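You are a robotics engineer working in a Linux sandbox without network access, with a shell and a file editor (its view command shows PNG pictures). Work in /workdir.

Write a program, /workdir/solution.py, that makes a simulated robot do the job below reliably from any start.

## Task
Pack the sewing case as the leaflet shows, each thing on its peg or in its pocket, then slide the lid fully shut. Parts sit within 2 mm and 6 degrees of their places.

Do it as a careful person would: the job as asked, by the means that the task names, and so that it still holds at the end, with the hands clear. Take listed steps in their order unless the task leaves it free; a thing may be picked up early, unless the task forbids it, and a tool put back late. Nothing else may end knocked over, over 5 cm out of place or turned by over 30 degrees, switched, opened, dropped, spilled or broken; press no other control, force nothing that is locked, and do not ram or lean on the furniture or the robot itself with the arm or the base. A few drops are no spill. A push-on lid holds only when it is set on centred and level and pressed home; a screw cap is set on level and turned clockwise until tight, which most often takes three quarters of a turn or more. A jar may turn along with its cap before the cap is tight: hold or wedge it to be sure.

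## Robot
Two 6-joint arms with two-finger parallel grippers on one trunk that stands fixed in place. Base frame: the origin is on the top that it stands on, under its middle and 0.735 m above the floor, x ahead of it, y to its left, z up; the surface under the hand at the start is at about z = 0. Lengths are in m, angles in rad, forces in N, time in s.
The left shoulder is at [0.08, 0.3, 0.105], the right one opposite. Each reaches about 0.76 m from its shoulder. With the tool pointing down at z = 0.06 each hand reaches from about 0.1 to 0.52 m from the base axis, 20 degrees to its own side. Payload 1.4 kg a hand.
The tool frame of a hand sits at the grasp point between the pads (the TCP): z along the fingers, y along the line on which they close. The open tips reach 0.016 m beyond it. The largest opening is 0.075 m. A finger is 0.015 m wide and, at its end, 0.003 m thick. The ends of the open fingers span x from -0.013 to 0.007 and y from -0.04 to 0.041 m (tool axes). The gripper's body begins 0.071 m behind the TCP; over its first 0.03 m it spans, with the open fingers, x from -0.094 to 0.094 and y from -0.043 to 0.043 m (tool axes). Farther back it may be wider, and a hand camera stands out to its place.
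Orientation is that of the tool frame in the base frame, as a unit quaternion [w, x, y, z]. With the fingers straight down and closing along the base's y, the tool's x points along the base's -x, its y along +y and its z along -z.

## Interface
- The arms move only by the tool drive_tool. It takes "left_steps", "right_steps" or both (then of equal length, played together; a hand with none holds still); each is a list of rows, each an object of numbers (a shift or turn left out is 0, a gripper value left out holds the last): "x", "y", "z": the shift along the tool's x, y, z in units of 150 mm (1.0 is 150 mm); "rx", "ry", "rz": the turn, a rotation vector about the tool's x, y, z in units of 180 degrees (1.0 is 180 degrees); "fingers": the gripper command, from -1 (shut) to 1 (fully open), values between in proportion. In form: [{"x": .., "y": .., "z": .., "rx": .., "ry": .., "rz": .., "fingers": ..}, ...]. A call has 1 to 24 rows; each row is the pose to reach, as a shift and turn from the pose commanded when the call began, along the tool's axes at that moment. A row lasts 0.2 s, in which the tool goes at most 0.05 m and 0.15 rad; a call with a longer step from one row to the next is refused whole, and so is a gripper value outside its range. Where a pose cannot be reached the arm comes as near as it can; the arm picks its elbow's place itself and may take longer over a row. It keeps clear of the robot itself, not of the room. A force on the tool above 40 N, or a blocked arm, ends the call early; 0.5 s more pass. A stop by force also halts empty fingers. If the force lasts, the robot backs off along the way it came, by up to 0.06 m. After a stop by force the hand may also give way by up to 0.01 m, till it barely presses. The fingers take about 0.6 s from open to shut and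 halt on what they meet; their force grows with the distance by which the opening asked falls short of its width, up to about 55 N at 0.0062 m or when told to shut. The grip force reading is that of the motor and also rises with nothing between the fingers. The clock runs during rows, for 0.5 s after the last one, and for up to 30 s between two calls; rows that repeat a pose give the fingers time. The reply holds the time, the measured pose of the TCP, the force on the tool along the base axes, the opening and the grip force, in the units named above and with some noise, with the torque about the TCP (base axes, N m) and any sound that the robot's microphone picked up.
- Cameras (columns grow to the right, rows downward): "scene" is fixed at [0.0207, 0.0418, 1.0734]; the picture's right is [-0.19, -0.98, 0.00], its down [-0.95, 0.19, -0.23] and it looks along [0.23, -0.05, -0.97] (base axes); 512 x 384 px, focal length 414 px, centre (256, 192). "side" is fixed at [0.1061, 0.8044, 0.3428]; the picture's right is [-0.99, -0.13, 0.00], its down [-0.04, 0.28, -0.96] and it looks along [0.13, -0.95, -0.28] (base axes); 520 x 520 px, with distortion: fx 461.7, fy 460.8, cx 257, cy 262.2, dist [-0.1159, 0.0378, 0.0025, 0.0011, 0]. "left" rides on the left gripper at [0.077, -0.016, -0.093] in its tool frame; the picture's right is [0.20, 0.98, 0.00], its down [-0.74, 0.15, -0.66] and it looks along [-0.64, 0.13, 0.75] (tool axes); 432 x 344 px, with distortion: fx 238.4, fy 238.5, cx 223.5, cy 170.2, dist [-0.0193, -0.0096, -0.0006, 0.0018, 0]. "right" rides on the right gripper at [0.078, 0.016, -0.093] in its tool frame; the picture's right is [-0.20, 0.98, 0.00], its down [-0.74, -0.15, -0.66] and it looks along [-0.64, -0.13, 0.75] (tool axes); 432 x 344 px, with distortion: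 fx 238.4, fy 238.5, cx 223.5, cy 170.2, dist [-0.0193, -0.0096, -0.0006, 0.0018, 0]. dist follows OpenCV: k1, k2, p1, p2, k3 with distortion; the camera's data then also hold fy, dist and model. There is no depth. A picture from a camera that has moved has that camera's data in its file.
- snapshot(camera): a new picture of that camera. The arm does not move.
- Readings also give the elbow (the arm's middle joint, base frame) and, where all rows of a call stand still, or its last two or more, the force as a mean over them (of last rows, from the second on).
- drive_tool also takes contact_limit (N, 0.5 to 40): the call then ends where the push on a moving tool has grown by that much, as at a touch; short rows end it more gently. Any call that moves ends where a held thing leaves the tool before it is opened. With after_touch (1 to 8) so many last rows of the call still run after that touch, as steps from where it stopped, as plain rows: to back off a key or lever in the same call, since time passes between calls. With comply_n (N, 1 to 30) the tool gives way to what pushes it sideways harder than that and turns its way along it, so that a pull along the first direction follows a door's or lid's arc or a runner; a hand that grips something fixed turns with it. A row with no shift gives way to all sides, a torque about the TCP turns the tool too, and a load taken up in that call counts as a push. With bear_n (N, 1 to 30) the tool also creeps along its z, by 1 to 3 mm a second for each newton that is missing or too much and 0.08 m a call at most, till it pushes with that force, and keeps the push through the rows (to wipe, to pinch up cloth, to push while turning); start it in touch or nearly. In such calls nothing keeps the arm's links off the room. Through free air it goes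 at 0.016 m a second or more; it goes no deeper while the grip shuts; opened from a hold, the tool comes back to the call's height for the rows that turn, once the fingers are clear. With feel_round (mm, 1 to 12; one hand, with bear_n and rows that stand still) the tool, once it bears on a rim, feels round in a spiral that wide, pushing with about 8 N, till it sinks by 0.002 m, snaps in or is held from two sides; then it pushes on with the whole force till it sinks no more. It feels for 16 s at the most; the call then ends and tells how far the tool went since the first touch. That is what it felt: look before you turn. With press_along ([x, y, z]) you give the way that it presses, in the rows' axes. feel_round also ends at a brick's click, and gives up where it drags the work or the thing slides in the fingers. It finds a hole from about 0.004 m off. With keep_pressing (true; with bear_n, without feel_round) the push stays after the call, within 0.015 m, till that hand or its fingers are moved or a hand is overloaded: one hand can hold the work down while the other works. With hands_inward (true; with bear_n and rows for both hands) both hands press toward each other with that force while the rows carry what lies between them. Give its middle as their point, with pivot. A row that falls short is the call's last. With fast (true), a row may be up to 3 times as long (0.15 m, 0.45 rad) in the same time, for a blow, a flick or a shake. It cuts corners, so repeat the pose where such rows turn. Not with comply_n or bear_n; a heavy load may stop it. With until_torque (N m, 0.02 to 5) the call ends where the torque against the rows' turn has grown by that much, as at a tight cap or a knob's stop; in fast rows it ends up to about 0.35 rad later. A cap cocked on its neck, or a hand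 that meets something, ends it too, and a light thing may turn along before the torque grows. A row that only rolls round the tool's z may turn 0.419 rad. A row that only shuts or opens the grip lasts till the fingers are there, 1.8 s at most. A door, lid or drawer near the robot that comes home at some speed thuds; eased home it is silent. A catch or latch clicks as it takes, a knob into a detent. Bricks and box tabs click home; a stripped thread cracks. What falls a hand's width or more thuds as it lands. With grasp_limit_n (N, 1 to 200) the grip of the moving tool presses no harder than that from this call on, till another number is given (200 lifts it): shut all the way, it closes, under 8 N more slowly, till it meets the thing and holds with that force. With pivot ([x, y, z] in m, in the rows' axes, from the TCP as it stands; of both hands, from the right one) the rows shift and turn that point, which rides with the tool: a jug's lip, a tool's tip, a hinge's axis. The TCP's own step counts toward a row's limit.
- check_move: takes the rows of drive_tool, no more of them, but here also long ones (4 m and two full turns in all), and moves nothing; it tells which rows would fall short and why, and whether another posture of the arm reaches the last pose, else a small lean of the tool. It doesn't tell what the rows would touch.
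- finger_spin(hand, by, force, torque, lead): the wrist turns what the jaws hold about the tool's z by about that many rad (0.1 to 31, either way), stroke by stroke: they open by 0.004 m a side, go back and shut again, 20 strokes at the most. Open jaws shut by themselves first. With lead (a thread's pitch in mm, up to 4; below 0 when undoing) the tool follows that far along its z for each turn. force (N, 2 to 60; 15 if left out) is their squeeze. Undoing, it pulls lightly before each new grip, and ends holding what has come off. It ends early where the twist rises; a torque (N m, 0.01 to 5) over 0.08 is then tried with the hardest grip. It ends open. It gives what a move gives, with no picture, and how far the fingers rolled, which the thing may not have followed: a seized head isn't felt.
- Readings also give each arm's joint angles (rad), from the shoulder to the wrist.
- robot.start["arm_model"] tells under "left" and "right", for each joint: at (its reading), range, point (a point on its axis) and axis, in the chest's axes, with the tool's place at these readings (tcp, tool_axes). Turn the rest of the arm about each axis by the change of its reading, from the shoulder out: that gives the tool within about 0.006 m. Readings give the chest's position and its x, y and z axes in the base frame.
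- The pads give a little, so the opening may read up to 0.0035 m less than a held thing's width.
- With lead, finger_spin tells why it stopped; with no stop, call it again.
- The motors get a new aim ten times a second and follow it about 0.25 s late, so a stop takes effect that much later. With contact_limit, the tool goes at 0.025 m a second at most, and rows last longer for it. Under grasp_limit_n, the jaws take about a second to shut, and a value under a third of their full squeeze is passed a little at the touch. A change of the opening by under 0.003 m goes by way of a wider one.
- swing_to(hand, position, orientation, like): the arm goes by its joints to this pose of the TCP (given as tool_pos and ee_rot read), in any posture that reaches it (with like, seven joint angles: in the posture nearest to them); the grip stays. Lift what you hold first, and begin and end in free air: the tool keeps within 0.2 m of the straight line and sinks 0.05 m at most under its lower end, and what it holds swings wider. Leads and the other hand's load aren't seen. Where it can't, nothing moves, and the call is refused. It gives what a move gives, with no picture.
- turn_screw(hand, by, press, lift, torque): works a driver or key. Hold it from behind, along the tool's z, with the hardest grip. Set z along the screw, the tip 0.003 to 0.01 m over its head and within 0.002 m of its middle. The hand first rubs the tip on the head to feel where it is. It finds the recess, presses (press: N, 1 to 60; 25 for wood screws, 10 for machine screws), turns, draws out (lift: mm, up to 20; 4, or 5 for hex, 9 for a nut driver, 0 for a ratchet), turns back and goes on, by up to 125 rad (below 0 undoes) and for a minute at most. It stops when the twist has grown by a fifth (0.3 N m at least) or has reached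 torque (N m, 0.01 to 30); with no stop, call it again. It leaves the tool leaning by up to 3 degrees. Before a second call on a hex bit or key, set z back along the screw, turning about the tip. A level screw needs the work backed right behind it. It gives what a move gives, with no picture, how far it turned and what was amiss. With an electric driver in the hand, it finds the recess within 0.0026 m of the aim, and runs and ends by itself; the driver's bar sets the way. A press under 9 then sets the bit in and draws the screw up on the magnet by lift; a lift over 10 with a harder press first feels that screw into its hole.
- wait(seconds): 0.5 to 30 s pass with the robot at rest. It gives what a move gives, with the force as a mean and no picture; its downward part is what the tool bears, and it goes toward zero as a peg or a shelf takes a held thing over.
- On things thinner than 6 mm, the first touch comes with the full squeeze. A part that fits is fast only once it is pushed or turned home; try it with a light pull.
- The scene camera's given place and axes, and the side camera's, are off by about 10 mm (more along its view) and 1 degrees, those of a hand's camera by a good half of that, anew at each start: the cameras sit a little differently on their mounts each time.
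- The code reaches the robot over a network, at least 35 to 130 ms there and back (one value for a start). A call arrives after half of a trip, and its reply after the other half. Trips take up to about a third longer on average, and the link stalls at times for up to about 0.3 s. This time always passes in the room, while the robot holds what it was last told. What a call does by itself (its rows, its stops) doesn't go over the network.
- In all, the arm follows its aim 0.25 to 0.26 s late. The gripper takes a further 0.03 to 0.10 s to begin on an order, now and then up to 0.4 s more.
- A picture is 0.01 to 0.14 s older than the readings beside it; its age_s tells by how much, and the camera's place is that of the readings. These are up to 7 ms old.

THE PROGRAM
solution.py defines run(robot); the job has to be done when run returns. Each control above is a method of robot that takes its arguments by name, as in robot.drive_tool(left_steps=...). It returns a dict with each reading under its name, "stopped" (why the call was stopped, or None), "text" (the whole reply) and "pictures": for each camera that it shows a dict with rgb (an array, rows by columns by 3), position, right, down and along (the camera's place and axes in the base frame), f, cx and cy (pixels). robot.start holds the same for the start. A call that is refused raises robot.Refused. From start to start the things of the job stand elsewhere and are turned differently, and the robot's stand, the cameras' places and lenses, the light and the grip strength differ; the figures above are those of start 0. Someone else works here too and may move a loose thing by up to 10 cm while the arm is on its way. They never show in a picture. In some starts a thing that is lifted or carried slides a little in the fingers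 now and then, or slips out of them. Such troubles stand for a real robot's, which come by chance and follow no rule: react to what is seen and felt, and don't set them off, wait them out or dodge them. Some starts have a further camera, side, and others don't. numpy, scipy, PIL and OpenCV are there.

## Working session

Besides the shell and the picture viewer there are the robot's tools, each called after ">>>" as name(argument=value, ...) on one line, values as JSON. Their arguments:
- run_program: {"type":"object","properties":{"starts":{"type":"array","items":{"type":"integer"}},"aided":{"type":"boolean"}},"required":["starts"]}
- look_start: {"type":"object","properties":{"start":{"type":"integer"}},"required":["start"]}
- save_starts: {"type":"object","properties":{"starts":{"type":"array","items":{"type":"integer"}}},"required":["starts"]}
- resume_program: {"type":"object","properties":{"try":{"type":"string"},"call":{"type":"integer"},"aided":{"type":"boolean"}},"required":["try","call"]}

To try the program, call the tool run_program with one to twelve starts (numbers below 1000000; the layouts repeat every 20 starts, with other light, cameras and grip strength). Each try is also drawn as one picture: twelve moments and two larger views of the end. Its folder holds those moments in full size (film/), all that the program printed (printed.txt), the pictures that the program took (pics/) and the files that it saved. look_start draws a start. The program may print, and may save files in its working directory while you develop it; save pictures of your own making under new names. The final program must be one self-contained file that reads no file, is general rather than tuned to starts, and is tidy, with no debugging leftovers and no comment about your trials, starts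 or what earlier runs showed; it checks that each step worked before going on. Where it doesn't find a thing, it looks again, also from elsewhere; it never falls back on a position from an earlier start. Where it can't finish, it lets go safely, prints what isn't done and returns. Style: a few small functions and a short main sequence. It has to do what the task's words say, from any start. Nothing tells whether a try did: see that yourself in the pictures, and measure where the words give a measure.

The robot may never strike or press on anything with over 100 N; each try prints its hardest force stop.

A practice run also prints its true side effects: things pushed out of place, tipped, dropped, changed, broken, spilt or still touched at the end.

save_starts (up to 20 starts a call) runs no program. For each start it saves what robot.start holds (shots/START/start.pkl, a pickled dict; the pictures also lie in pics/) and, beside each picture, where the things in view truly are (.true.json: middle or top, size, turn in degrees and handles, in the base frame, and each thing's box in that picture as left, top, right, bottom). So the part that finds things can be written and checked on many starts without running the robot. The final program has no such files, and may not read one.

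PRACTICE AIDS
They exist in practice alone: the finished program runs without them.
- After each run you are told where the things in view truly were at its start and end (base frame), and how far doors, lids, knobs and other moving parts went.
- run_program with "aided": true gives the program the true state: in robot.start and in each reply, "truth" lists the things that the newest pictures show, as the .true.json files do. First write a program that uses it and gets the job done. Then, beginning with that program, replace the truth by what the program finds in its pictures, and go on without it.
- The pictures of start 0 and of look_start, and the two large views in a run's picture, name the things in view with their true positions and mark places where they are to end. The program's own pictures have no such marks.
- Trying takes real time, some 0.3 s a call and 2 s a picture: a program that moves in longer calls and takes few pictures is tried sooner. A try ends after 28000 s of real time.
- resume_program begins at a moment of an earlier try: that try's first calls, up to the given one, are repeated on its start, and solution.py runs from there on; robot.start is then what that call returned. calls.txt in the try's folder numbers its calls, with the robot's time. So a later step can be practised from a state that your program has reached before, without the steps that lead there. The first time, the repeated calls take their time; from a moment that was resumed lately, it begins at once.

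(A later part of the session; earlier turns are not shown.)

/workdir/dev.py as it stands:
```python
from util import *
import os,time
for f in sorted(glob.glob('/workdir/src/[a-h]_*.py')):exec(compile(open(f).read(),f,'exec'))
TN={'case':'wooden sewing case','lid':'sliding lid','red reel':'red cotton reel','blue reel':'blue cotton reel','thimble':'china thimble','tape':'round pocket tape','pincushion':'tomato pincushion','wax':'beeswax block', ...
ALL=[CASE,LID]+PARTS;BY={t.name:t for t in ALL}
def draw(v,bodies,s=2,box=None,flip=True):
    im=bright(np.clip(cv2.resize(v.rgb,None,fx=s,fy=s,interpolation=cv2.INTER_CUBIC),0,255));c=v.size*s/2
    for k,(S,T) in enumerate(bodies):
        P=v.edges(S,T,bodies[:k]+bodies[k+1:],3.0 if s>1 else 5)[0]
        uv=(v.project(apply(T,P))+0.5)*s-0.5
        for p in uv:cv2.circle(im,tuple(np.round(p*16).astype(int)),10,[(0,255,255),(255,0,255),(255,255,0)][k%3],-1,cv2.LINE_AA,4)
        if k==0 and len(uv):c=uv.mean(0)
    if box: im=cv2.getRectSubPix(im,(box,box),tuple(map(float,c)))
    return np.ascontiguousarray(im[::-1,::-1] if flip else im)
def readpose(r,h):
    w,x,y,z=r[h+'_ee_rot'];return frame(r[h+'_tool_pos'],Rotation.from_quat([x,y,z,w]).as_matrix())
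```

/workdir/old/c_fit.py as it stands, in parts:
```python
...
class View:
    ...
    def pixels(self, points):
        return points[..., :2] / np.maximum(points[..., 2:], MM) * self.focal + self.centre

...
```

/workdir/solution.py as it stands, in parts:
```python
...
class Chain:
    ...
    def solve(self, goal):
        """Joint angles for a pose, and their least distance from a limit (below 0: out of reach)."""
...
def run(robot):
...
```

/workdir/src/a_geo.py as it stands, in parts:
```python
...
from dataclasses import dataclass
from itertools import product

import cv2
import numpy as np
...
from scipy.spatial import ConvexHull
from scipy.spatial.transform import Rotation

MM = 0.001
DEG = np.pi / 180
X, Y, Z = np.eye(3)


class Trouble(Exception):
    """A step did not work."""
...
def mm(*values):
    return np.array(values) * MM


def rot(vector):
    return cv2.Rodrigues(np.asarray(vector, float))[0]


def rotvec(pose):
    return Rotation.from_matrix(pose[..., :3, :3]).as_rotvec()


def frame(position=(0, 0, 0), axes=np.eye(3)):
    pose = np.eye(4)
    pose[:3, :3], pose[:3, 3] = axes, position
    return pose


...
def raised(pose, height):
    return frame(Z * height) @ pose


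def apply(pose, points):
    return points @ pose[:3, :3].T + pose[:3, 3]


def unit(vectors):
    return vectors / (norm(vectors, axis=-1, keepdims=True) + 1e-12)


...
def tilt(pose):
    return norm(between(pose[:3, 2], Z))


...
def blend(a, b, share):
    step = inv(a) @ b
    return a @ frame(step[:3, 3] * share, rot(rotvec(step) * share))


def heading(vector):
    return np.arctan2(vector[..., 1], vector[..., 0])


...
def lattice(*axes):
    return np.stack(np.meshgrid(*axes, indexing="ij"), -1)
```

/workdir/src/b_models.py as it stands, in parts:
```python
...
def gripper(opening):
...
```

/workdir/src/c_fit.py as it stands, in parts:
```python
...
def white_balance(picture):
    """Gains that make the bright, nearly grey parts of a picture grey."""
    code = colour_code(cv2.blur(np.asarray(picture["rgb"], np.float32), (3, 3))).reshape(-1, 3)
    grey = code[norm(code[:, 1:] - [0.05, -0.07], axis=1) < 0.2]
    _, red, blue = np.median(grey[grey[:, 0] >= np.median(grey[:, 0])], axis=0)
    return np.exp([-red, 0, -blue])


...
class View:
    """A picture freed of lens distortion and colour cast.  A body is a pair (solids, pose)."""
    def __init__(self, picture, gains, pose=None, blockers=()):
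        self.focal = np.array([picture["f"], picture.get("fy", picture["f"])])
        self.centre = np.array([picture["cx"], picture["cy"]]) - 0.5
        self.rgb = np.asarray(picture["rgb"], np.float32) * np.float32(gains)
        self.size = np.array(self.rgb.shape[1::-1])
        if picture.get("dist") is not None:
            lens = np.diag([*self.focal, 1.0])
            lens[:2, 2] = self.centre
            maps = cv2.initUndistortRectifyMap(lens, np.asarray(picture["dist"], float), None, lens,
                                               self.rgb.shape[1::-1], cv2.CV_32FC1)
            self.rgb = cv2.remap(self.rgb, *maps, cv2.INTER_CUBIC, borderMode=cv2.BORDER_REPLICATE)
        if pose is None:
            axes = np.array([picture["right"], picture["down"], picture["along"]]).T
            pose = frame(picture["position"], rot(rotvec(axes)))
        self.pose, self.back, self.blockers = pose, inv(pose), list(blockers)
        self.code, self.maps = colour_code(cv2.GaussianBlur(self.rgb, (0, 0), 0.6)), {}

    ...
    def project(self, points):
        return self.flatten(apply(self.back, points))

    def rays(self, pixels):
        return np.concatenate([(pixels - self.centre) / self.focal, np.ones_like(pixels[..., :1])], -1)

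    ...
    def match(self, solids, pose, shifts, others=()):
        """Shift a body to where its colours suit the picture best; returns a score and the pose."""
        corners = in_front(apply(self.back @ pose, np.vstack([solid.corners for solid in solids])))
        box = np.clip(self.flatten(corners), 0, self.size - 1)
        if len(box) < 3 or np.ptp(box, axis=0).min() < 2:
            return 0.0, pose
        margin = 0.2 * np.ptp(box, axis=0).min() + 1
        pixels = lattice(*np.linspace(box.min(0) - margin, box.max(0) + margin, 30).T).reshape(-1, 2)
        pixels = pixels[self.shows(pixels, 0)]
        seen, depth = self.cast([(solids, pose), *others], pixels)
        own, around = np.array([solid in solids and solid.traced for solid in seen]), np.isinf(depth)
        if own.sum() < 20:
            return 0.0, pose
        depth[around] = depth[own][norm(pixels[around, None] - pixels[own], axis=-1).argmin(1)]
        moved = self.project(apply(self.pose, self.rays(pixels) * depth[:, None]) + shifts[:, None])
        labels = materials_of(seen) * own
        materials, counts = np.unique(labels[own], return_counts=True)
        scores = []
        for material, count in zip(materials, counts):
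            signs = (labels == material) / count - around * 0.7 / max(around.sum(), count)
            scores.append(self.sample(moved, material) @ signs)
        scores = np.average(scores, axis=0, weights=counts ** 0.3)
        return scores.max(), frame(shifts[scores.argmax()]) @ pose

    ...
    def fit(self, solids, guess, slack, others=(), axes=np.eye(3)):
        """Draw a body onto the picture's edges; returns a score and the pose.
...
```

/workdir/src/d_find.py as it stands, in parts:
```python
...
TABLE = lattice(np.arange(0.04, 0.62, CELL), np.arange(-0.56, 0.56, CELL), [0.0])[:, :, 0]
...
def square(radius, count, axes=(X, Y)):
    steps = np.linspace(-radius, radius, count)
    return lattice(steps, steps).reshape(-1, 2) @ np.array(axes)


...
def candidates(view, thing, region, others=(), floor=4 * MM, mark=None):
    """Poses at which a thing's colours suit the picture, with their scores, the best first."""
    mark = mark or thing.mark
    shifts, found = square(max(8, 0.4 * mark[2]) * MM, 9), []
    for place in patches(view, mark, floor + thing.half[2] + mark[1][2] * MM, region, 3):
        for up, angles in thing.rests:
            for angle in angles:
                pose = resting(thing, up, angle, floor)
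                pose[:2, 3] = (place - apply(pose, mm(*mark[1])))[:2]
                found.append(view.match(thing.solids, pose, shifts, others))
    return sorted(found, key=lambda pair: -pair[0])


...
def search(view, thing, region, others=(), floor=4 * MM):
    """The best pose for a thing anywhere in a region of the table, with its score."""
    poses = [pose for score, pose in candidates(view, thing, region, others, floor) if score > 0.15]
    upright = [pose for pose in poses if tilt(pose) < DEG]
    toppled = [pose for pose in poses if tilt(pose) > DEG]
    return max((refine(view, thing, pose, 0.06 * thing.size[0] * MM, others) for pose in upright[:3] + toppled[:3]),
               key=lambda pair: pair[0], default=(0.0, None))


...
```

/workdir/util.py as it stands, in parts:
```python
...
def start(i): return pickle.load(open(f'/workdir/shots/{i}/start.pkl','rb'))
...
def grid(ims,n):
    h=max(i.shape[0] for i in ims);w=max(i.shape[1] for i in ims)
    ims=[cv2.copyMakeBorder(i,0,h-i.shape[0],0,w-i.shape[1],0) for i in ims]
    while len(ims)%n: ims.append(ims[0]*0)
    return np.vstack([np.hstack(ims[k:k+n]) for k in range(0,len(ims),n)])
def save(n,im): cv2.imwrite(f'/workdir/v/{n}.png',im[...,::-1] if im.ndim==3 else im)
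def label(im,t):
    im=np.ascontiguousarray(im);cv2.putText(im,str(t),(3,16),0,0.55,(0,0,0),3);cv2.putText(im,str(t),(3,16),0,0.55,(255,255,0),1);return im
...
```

```bash
cd /workdir && cat >> src/d_find.py <<'E'


def camera_mount(picture, gains, tool, opening):
    """Where a hand's camera truly sits in the tool frame, told from the fingers in its picture."""
    view, fingers = View(picture, gains), gripper(opening)
    shifts = np.vstack([square(16 * MM, 17) + Z * depth for depth in mm(-10, -5, 0, 5, 10)])
    pose = view.match(fingers, tool, shifts @ view.pose[:3, :3].T)[1]
    for _ in range(2):
        score, pose = view.fit(fingers, frame(pose[:3, 3], tool[:3, :3]), (8, 8, 8, 0.3, 0.3, 0.3))
    return score, inv(pose) @ view.pose
E
cat > t.py <<'E'
from dev import *
import cProfile
FT=pickle.load(open('fing.pkl','rb'))[1];E=[]
for i in range(40):
    s=start(i)
    for j,h in enumerate(('left','right')):
        p=s['pictures'][h];sc,M=camera_mount(p,white_balance(p),readpose(s,h),.075);D=M@FT[8+2*i+j]
        E.append(np.r_[sc,D[:3,3]*1000,rotvec(D)/DEG])
E=np.array(E);print(E.mean(0),E.std(0),E.min(0),E.max(0));print(np.argsort(E[:,0])[:6],np.sort(E[:,0])[:6])
v=View(p,white_balance(p))
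cProfile.run('[search(v,t,TABLE[...,0]<1) for t in ALL]','prof');import pstats;pstats.Stats('prof').sort_stats('tottime').print_stats(10)
E
python3 t.py | cut -c1-200
```

```text
[ 0.627  0.058 -0.093  0.019 -0.024 -0.012 -0.015] [0.084 0.508 0.584 1.622 0.069 0.071 0.098] [ 0.282 -1.252 -3.971 -6.723 -0.3   -0.23  -0.38 ] [ 0.769  4.375  0.118 12.832  0.115  0.15   0.173]
[13 10 18 46 79  9] [0.282 0.348 0.464 0.485 0.503 0.52 ]
Wed Dec 23 13:54:02 2026    prof

         641419 function calls (641157 primitive calls) in 5.042 seconds

   Ordered by: internal time
   List reduced from 221 to 10 due to restriction <10>

   ncalls  tottime  percall  cumtime  percall filename:lineno(function)
    40343    1.291    0.000    1.291    0.000 {method 'reduce' of 'numpy.ufunc' objects}
      539    1.137    0.002    4.348    0.008 /workdir/src/c_fit.py:100(match)
     7177    0.727    0.000    0.727    0.000 /workdir/src/c_fit.py:62(flatten)
     1687    0.324    0.000    0.324    0.000 {remap}
     7897    0.320    0.000    0.320    0.000 /workdir/src/a_geo.py:53(apply)
      664    0.204    0.000    0.478    0.001 /workdir/src/c_fit.py:81(cast)
      768    0.058    0.000    0.097    0.000 /workdir/src/c_fit.py:11(likeness)
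     9233    0.035    0.000    0.035    0.000 {method 'astype' of 'numpy.ndarray' objects}
    14236    0.033    0.000    0.033    0.000 {built-in method numpy.array}
```

```bash
cd /workdir && python3 - <<'E'
s=open('src/c_fit.py').read()
s=s.replace("depth[own][norm(pixels[around, None] - pixels[own], axis=-1).argmin(1)]","depth[own][cdist(pixels[around], pixels[own]).argmin(1)]")
s=s.replace("""        moved = self.project(apply(self.pose, self.rays(pixels) * depth[:, None]) + shifts[:, None])
""","""        points = np.float32(self.rays(pixels) * depth[:, None]) + np.float32(shifts @ self.pose[:3, :3])[:, None]
        moved = cv2.perspectiveTransform(points, np.c_[self.lens, np.zeros(3)])
""")
s=s.replace("""        if picture.get("dist") is not None:
            lens = np.diag([*self.focal, 1.0])
            lens[:2, 2] = self.centre
            maps = cv2.initUndistortRectifyMap(lens, np.asarray(picture["dist"], float), None, lens,
""","""        self.lens = np.diag([*self.focal, 1.0])
        self.lens[:2, 2] = self.centre
        if picture.get("dist") is not None:
            maps = cv2.initUndistortRectifyMap(self.lens, np.asarray(picture["dist"], float), None, self.lens,
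""")
open('src/c_fit.py','w').write(s)
s=open('src/a_geo.py').read()
s=s.replace("from scipy.spatial.transform","from scipy.spatial.distance import cdist\nfrom scipy.spatial.transform")
open('src/a_geo.py','w').write(s)
E
cat > t.py <<'E'
from dev import *
FT=pickle.load(open('fing.pkl','rb'))[1];E=[];ims=[]
for i in range(40):
    s=start(i)
    for j,h in enumerate(('left','right')):
        p=s['pictures'][h];sc,M=camera_mount(p,white_balance(p),readpose(s,h),.075);D=M@FT[8+2*i+j]
        if norm(D[:3,3])>.0008 or sc<.47:
            print(i,h,sc,D[:3,3]*1000,(M[:3,3]-[.0776,.0159*(2*j-1),-.0935])*1000);ims.append(draw(View(p,1,M),[(gripper(.075),np.eye(4))],1)[:260])
save('a',grid(ims,3))
E
python3 t.py
```

```text
5 left 0.3477636413281172 [ 4.375 -3.472 -6.723] [ 3.28  -3.831 -5.797]
6 right 0.2816585750440332 [-1.252 -3.971 12.832] [-5.665 -2.547 15.327]
9 left 0.46421061939689023 [-0.029  0.002 -0.043] [-1.075  5.124  6.553]
```

View /workdir/v/a.png

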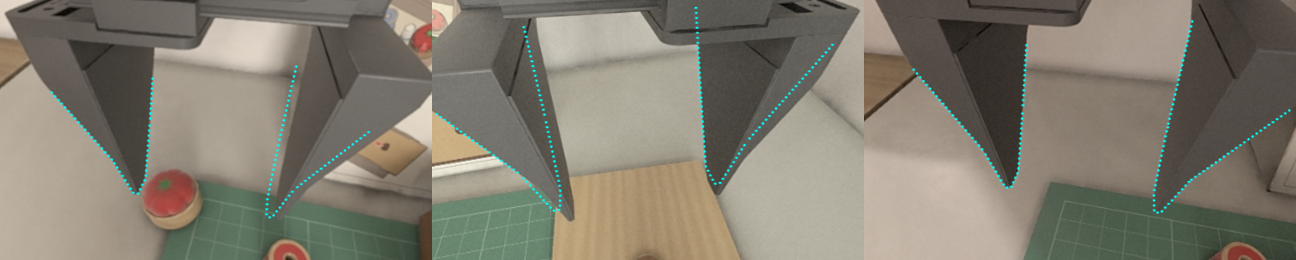

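```bash
cd /workdir && python3 - <<'E'
s=open('src/d_find.py').read()
i=s.index("    view, fingers = View(picture, gains), gripper(opening)")
s=s[:i]+'''    view, fingers, slack = View(picture, gains), gripper(opening), (8, 8, 8, 0.3, 0.3, 0.3)
    fits = [view.fit(fingers, frame(shift) @ tool, slack) for shift in square(10 * MM, 5, view.back[:2, :3])]
    pose = max(fits, key=first)[1]
    score, pose = view.fit(fingers, frame(pose[:3, 3], tool[:3, :3]), slack)
    return score, inv(pose) @ view.pose
'''
s=s.replace("key=lambda pair: pair[0]","key=first").replace("key=lambda pair: -pair[0]","key=first, reverse=True")
open('src/d_find.py','w').write(s)
s=open('src/a_geo.py').read()
s=s.replace("from itertools import product\n","from itertools import product\nfrom operator import itemgetter\n").replace("X, Y, Z = np.eye(3)\n","X, Y, Z = np.eye(3)\nfirst = itemgetter(0)\n")
open('src/a_geo.py','w').write(s)
E
time python3 t.py
cat > t2.py <<'E'
from dev import *
import ba
FT=pickle.load(open('fing.pkl','rb'))[1]
logs={8:pickle.load(open('runs/008_start8/log.pkl','rb'))[0],11:pickle.load(open('runs/008_start11/log.pkl','rb'))[0],16:pickle.load(open('runs/005_start16/log.pkl','rb'))}
ims=[];NT={v:k for k,v in TN.items()};NT['case']='case'
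for s,log in logs.items():
    for i,l in enumerate(log):
        if l['tag'] not in NT or l['tag']=='case' and i%3:continue
        t=BY[NT[l['tag']]];R=readpose(l['r'],l['h']);v=View(l['pic'],white_balance(start(s)['pictures'][l['h']]),R@inv(FT[8+2*s+(l['h']=='right')]),[(gripper(.075),R)])
        c=np.array(l['truth'][TN[t.name]]['centre']);t0=time.time()
        sc,T=search(v,t,norm(TABLE-c,axis=-1)<.13)
        im=draw(v,[(t.solids,T)] if T is not None else [],2 if t in PARTS else 1,220 if t in PARTS else None)
        ims.append(label(cv2.resize(im,(200,200),interpolation=cv2.INTER_AREA),'%d.%d %.2f %.1fs'%(s,i,sc,time.time()-t0)))
save('a',grid(ims,10))
E
python3 t2.py
```

```text
9 left 0.4643770486771312 [-0.029  0.002 -0.043] [-1.075  5.123  6.553]
real	0m33.167s
user	0m33.152s
sys	0m0.334s
```

View /workdir/v/a.png

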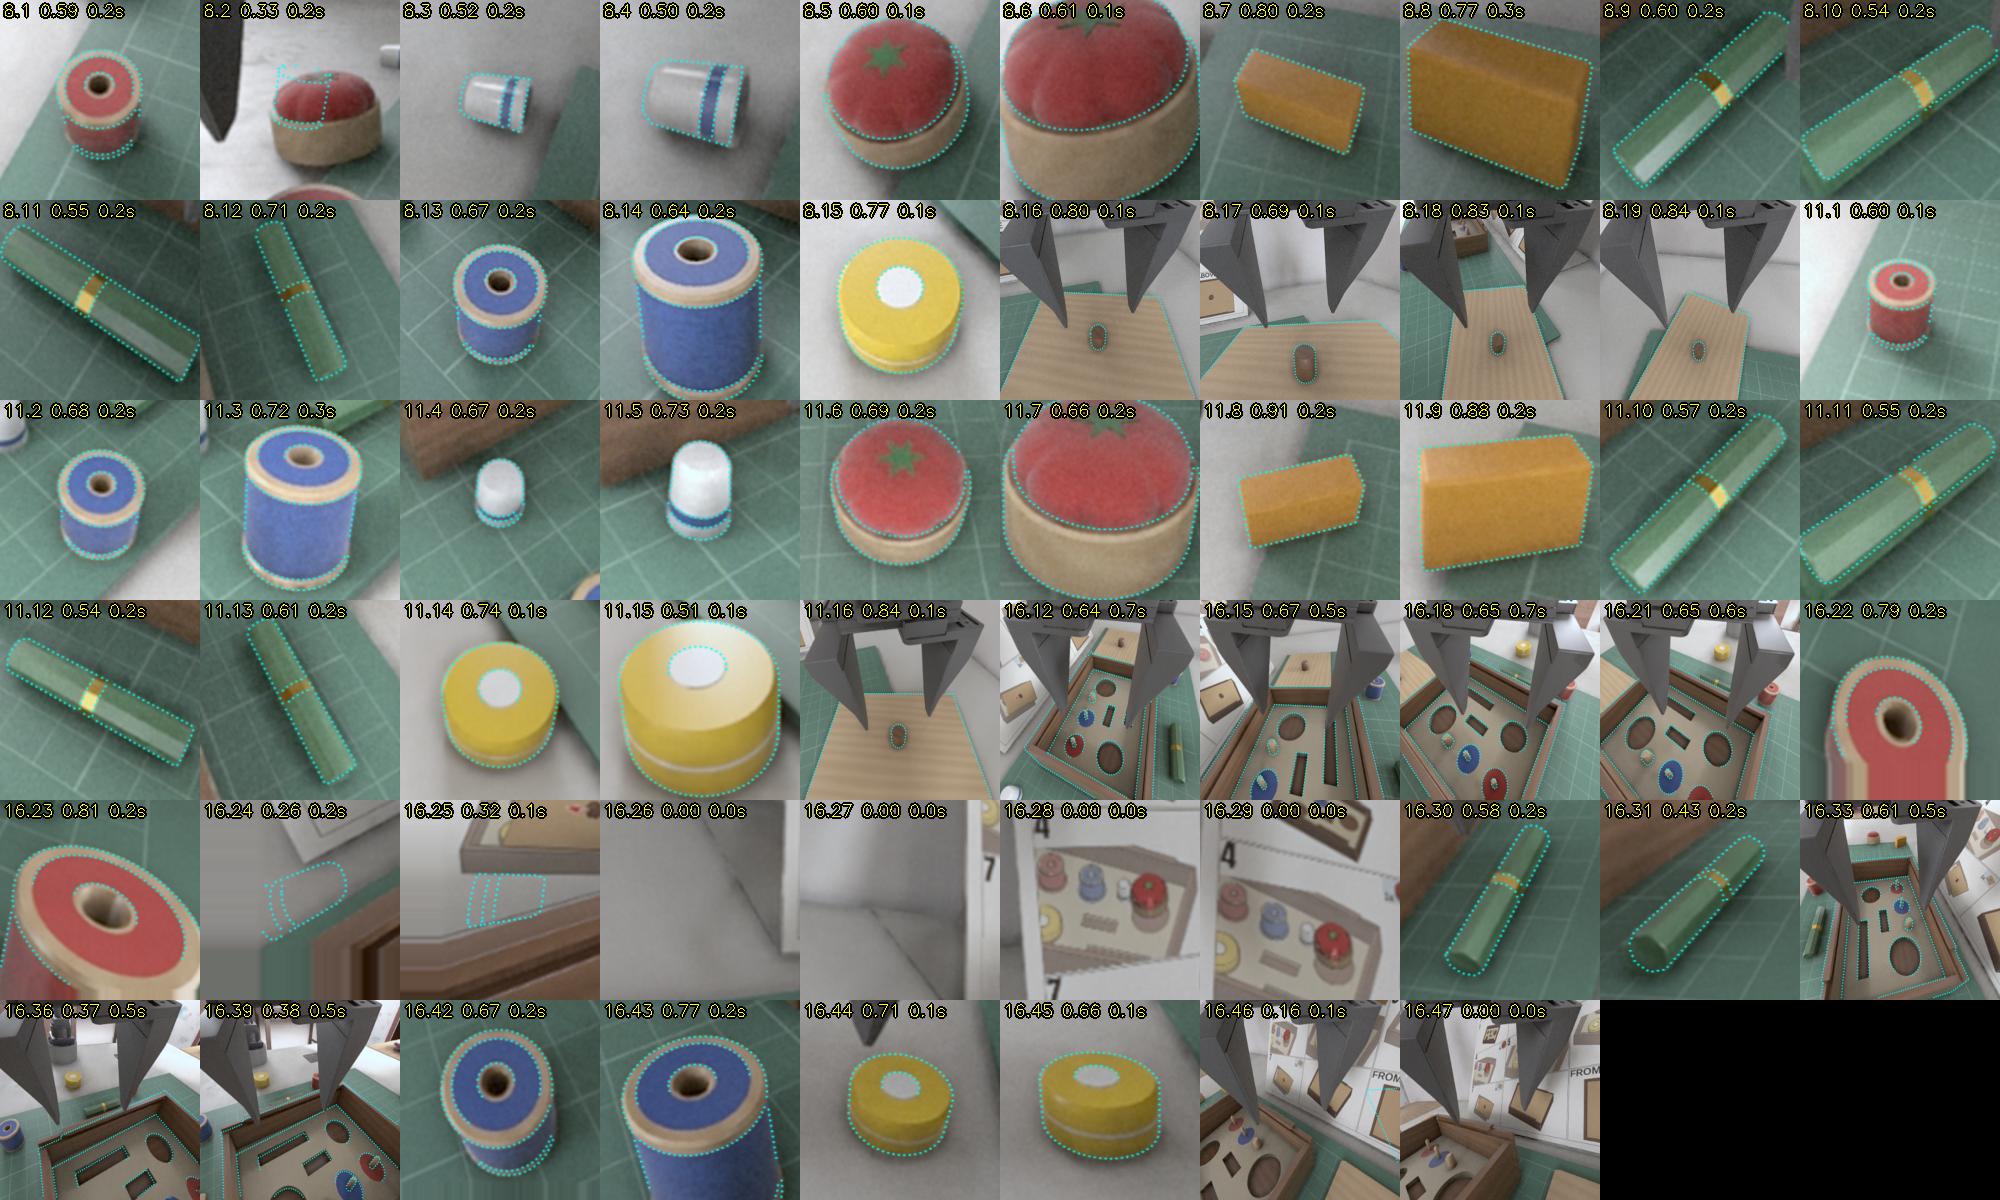

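```bash
cd /workdir && cat > src/e_arm.py <<'E'


# ---------------------------------------------------------------- the arms

JOINTS = [0, 1, 3, 4, 5, 6]
NIMBLE = [1, 3, 4]                                  # shoulder and wrist: they make the finest steps
DEAD_BAND = np.array([5, 14, 9, 9, 8, 8]) * 0.001   # how far friction lets each joint lag, in rad
DOWN = np.diag([-1.0, 1.0, -1.0])
FULL_OPENING = 0.075
TRAVEL_HEIGHT = 0.112


def pointing(yaw, lean=0.0):
    """Tool axes with the fingers down, the camera facing yaw, and the tips leaning that way."""
    return rot(Z * yaw) @ rot(-Y * lean) @ DOWN


class Chain:
    """An arm's kinematics: a turret, three joints in one plane, a sideways joint and a roll."""

    def __init__(self, model, chest):
        self.rest, self.limits = np.array(model["at"])[JOINTS], np.array(model["range"])[JOINTS].T
        self.points, self.axes = np.array(model["point"])[JOINTS] + chest, unit(np.array(model["axis"])[JOINTS])
        self.tool = frame(np.add(model["tcp"], chest), rot(rotvec(np.array(model["tool_axes"]).T)))
        wrist = self.points[4] + self.axes[4] * (self.axes[4] @ (self.points[5] - self.points[4]))
        self.wrist, self.base = apply(inv(self.tool), wrist), self.points[0] * [1, 1, 0]
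        self.links = norm(np.diff([*self.points[1:4], wrist], axis=0), axis=1)
        self.zero = self.rest - self.posture(self.tool)
        self.skew = np.eye(4)   # from the tool frame that the motors tell to the true one

    def bearing(self, position):
        return heading(position - self.base)

    def forward(self, angles):
        """The tool's pose, and how its place changes with each joint."""
        pose, points, axes = np.eye(4), [], []
        for point, axis, angle in zip(self.points, self.axes, angles - self.rest):
            points.append(apply(pose, point))
            axes.append(pose[:3, :3] @ axis)
            swing = rot(axis * angle)
            pose = pose @ frame(point - swing @ point, swing)
        pose = pose @ self.tool @ self.skew
        return pose, np.cross(axes, pose[:3, 3] - points).T

    def posture(self, poses):
        x, y, z = np.moveaxis(poses[..., :3, :3], -1, 0)
        wrist = poses[..., :3, :3] @ self.wrist + poses[..., :3, 3] - self.base
        out = unit(wrist * [1, 1, 0])
        side, (upper, fore, last) = np.cross(Z, out), self.links
        pitch = np.arctan2(-z[..., 2], (z * out).sum(-1))
        far = (wrist * out).sum(-1) - norm((self.points[1] - self.base)[:2]) - last * np.cos(pitch)
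        high = wrist[..., 2] - self.points[1, 2] + last * np.sin(pitch)
        elbow = np.arccos(np.clip((far ** 2 + high ** 2 - upper ** 2 - fore ** 2) / (2 * upper * fore), -1, 1))
        shoulder = np.arctan2(-high, far) - np.arctan2(fore * np.sin(elbow), upper + fore * np.cos(elbow))
        return np.stack([heading(out), shoulder, elbow, pitch - shoulder - elbow, -np.arcsin((z * side).sum(-1)),
                         np.arctan2((x * side).sum(-1), (y * side).sum(-1))], -1)

    def angles(self, poses):
        return self.zero + self.posture(poses @ self.skew.T)

    def margin(self, poses):
        """The least distance of a joint from its end at these poses; below 0 they are out of reach."""
        angles = self.angles(poses)
        return np.minimum(angles - self.limits[0] - [0, 0, 0.3, 0, 0, 0], self.limits[1] - angles).min(-1)

    def eased(self, pose):
        """The pose with the tool leaning outward just enough for the arm to reach it."""
        across = rot(Z * self.bearing(pose[:3, 3])) @ -Y
        trials = np.array([frame(pose[:3, 3], rot(across * lean * DEG) @ pose[:3, :3]) for lean in range(0, 80, 2)])
        trials = trials[self.margin(trials) > 0.025]
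        if not len(trials):
            raise Trouble("a pose is out of reach")
        return trials[0]


class Arm:
    """One arm with its gripper and camera."""

    def __init__(self, robot, name):
        self.robot, self.name, self.reply = robot, name, robot.start
        self.chain = Chain(robot.start["arm_model"][name], robot.start["chest position"])
        self.gains = white_balance(robot.start["pictures"][name])
        self.mount = camera_mount(robot.start["pictures"][name], self.gains, self.pose, self.opening)
        self.load, self.hold = None, None   # the thing in the fingers and its pose in the tool frame
        self.resync()

    @property
    def pose(self):
        axes = Rotation.from_quat(np.roll(self.reply[self.name + "_ee_rot"], -1)).as_matrix()
        return frame(self.reply[self.name + "_tool_pos"], axes) @ self.chain.skew

    @property
    def aim(self):
        return self.order @ self.chain.skew

    @property
    def opening(self):
        return self.reply[self.name + "_grip_width"]

    def look(self):
        picture = self.robot.snapshot(camera=self.name)["pictures"][self.name]
        return View(picture, self.gains, self.pose @ self.mount[1], [(gripper(self.opening), self.pose)])

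    def resync(self):
        """Order a known pose, since rows count from the ordered one."""
        angles = np.clip(self.chain.angles(self.pose), self.chain.limits[0] + 0.03, self.chain.limits[1] - 0.03)
        self.order = self.chain.forward(angles)[0] @ self.chain.skew.T
        try:
            self.reply = self.robot.swing_to(
                hand=self.name, position=self.order[:3, 3].tolist(),
                orientation=np.roll(Rotation.from_matrix(self.order[:3, :3]).as_quat(), 1).tolist())
        except self.robot.Refused:
            self.order = self.pose @ self.chain.skew.T

    def rows(self, poses, opening=None):
        steps = inv(self.order) @ np.array(poses) @ self.chain.skew.T
        values = np.c_[steps[:, :3, 3] / 0.15, rotvec(steps) / np.pi]
        if opening is not None:
            values = np.c_[values, np.full(len(steps), min(1, 2 * opening / FULL_OPENING - 1))]
        keys = ("x", "y", "z", "rx", "ry", "rz", "fingers")
        return {self.name + "_steps": [dict(zip(keys, row)) for row in values.round(7).tolist()]}

    def can_follow(self, corners):
        try:
            return "fall short" not in self.robot.check_move(**self.rows(corners))["text"]
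        except self.robot.Refused:
            return False

    def play(self, poses, opening=None, **options):
        """Drive through the poses, one a row."""
        for begin in range(0, len(poses), 24):
            batch = poses[begin:begin + 24]
            self.reply = self.robot.drive_tool(**self.rows(batch, opening), **options)
            self.order = batch[-1] @ self.chain.skew.T
            reason = self.reply["stopped"] or "out of reach" in self.reply["text"] and "out of reach"
            if reason:
                self.resync()
                raise Trouble(f"the {self.name} arm stopped: {reason}")

    def follow(self, corners, speed=0.18, opening=None):
        """Drive along straight lines through the corners."""
        poses = [self.aim]
        for corner in corners:
            begin = poses[-1]
            step = inv(begin) @ corner
            count = int(max(norm(step[:3, 3]) / (0.2 * speed), norm(rotvec(step)) / 0.14) + 0.999)
            poses += [blend(begin, corner, (k + 1) / count) for k in range(count)]
        self.play(poses[1:] + poses[-1:], opening)

    def route(self, goal):
        """Corners of a way up, over everything on the table, around the arm's base and down to the goal."""
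        chain, legs = self.chain, []
        for end in (self.aim, goal):
            rise, out = max(0, TRAVEL_HEIGHT - end[2, 3]), (end[:3, 3] - chain.base) * [1, 1, 0]
            shifts = [Z * rise * share for share in (0, 0.33, 0.67, 1)]
            shifts.append(Z * rise + unit(out) * max(0, 0.18 - norm(out)))
            legs.append([chain.eased(frame(shift) @ end) for shift in shifts])
        tops = np.array([leg[-1] for leg in legs])
        across = [chain.forward(angles)[0] for angles in np.linspace(*chain.angles(tops), 12)]
        across = [chain.eased(raised(pose, z - pose[2, 3])) for pose, z in zip(across, np.linspace(*tops[:, 2, 3], 12))]
        return legs[0][1:] + across[1:-1] + legs[1][::-1]

    def travel(self, goal, opening=None):
        self.follow(self.route(goal), opening=opening)

    def glide(self, goal, speed=0.05):
        """Go straight from where the tool is, leading each joint by the lag of its friction."""
        begin = self.pose
        count = int(norm(goal[:3, 3] - begin[:3, 3]) / (0.2 * speed)) + 2
        angles = self.chain.angles(np.array([blend(begin, goal, share) for share in np.linspace(0, 1, count)]))
        lead = 0.8 * DEAD_BAND * np.tanh(np.diff(angles, axis=0) * count / 0.004)
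        self.follow([self.chain.forward(np.clip(row, self.chain.limits[0] + 0.004, self.chain.limits[1] - 0.004))[0]
                     for row in angles[1:] + lead])

    def settle(self, goal, tolerance):
        """Bring the tool to a pose near by, ending with small steps of the nimble joints."""
        for attempt in range(10):
            miss, twist = goal[:3, 3] - self.pose[:3, 3], norm(rotvec(inv(goal) @ self.pose))
            if attempt < 3 and (norm(miss) > 3 * MM or twist > DEG):
                self.glide(goal)
            elif norm(miss) > tolerance:
                angles, change = self.chain.angles(self.pose), np.zeros(6)
                change[NIMBLE] = np.linalg.solve(self.chain.forward(angles)[1][:, NIMBLE], miss).clip(-0.02, 0.02)
                self.follow([self.chain.forward(angles + change + 0.8 * DEAD_BAND * np.tanh(change / 0.001))[0]])
            else:
                return

    def grip(self, opening, force=200):
        self.play([self.aim] * 6, opening, grasp_limit_n=force)
E
cat > src/f_plan.py <<'E'


# ---------------------------------------------------------------- choosing grips

PINCH = mm(0, 0, 9)     # the middle of the pads' ends in the tool frame
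HOVER = 55 * MM
LEANS = np.array([0, 10, 20, 30, 38, -10, -20, -30, -38]) * DEG
ALL_ROUND = np.arange(0, 360, 15) * DEG
POLE = (np.eye(4), mm(50, 50, 400), 50 * MM)


def hand_spheres(opening):
    """Middles and radii of balls that outline the fingers, the gripper's body, camera and wrist."""
    sections = [[np.interp(-z, -FINGER[:, 0], column) for column in FINGER.T] for z in np.linspace(14.4, -50, 12)]
    fingers = [(x, side * (opening / MM / 2 + y), z) for z, x0, x1, y0, y1 in sections
               for x, y in ((x0, y0), (x0, y1), (x1, y0), (x1, y1), ((x0 + x1) / 2, y1)) for side in (1, -1)]
    groups = [(fingers, 1), (lattice(np.linspace(-84, 0, 7), np.linspace(-36, 36, 6), [-76]), 10),
              (lattice([72, 86], np.linspace(-30, 30, 5), [-89]), 10), (lattice([96], [-26, 0, 26], [-108]), 14),
              (lattice([-44], [0], [-120, -160, -200]), 42)]
    return (np.vstack([np.reshape(points, (-1, 3)) for points, _ in groups]) * MM,
            np.concatenate([np.full(np.size(points) // 3, radius) for points, radius in groups]) * MM)


def boxes(thing, pose):
    """A thing as obstacles: (pose, half size, radius of the upright edges)."""
    if thing in PARTS:
        return [(pose, thing.half, thing.half[0] * thing.is_round)]
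    spans = [(solid.corners.min(0), solid.corners.max(0)) for solid in thing.solids
             if NAMES[solid.material] in ("felt", "walnut", "pine", "lid")]
    return [(pose @ frame((low + high) / 2), (high - low) / 2, 0) for low, high in spans]


def distance(points, obstacles):
    """How far points are from the nearest obstacle."""
    least, flat = np.full(points.size // 3, 1.0), np.float32(points.reshape(-1, 3))
    for pose, half, radius in obstacles:
        x, y, z = (np.abs(apply(np.float32(inv(pose)), flat)) - np.float32(half - [radius, radius, 0])).T
        side = np.hypot(x.clip(0), y.clip(0)) + np.maximum(x, y).clip(None, 0) - radius
        least = np.minimum(least, np.hypot(side.clip(0), z.clip(0)) + np.maximum(side, z).clip(None, 0))
    return least.reshape(points.shape[:-1])


def awkwardness(arm, poses, opening, obstacles, rise):
    """A cost for each tool pose, from which the tool must also rise; infinite if it cannot be had."""
    margin = np.minimum(arm.chain.margin(poses), arm.chain.margin(raised(poses, rise)))
    cost, usable = np.full(margin.shape, np.inf), margin > 0.02
    points, radii = hand_spheres(opening)
    points = points @ poses[usable][:, :3, :3].transpose(0, 2, 1) + poses[usable][:, None, :3, 3]
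    gaps = np.minimum(distance(points, obstacles), points[..., 2] + 5 * MM) - radii
    gap = (gaps - 2 * MM * (radii > MM)).min(1, initial=1)
    roll = arm.chain.angles(poses[usable])[:, 5]
    cost[usable] = np.where(gap > -MM, 6 * np.exp(-gap / (3 * MM)), np.inf)
    cost[usable] += 3 * np.exp(-margin[usable] / 0.05) + 0.1 * roll ** 2
    return cost


def is_toppled(thing, pose):
    return len(thing.rests) > 1 and tilt(pose) > 50 * DEG


def grips(thing, pose):
    """Ways to take a thing where it lies: tool poses in its frame, and the width between the pads."""
    up, height = pose[2, :3], thing.pinch * MM
    if is_toppled(thing, pose):
        up = unit(up * [1, 1, 0]) if thing.is_round else np.round(up * 0.7)
        stance, yaws = np.array([Z, np.cross(up, Z), up]).T, (0, np.pi)
        height = max(0, 12 * MM - norm(thing.half * up))
    else:
        stance, yaws = np.eye(3), ALL_ROUND if thing.is_round else (0, np.pi)
    ways = [frame(axes=stance) @ frame(Z * height, pointing(yaw, lean)) @ frame(-PINCH)
            for lean in LEANS for yaw in yaws]
    return np.reshape(ways, (len(LEANS), -1, 4, 4)), 2 * norm(thing.half * stance[:, 1])


def seats(thing, case):
    """All poses in which a thing counts as in its place."""
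    yaws = ALL_ROUND if thing.is_round and thing is not LID else (0, np.pi)
    return np.array([case @ frame(mm(*thing.seat), rot(Z * yaw)) for yaw in yaws])
E
cat > t.py <<'E'
from dev import *
s=start(0);ch=Chain(s['arm_model']['right'],s['chest position'])
rng=np.random.default_rng(0)
for k in range(5):
    q=ch.rest+rng.uniform(-.5,.5,6)*[2,1,1,1,1,3];print(ch.angles(ch.forward(q)[0])-q)
o=pickle.load(open('runs/009_start0/log.pkl','rb'));P,r=hand_spheres(.075);D=[]
for k,q,m,x in o:
    T=ch.forward(q)[0];ok='every' in x['text'] or 'another posture' in x['text'];D.append((k,ok,apply(T,P)))
best=[]
for r1,h1,r2 in product(range(30,100,5),range(40,130,10),range(30,100,5)):
    ob=[(frame(ch.base),mm(r1,r1,h1),r1*MM),(frame(ch.base),mm(r2,r2,150),r2*MM)]
    g=(distance(np.array([d[2] for d in D]),ob)-r).min(1);ok=np.array([d[1] for d in D])
    best.append((((g>0)!=ok).sum(),int(((g<0)&ok).sum()),r1,h1,r2))
print(sorted(best)[:10])
E
python3 t.py
```

```text
[-0.     0.    -0.001  0.    -0.    -0.   ]
[-0. -0.  0. -0.  0. -0.]
[ 0. -0. -0.  0.  0. -0.]
[-0.  0. -0.  0.  0. -0.]
[ 0. -0.  0. -0. -0. -0.]
[(np.int64(10), 4, 85, 90, 50), (np.int64(11), 1, 85, 90, 30), (np.int64(11), 3, 85, 90, 40), (np.int64(11), 3, 85, 90, 45), (np.int64(11), 4, 85, 80, 50), (np.int64(11), 5, 90, 90, 50), (np.int64(12), 2, 90, 90, 30), (np.int64(12), 4, 90, 90, 40), (np.int64(12), 4, 90, 90, 45), (np.int64(12), 5, 90, 80, 50)]
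```

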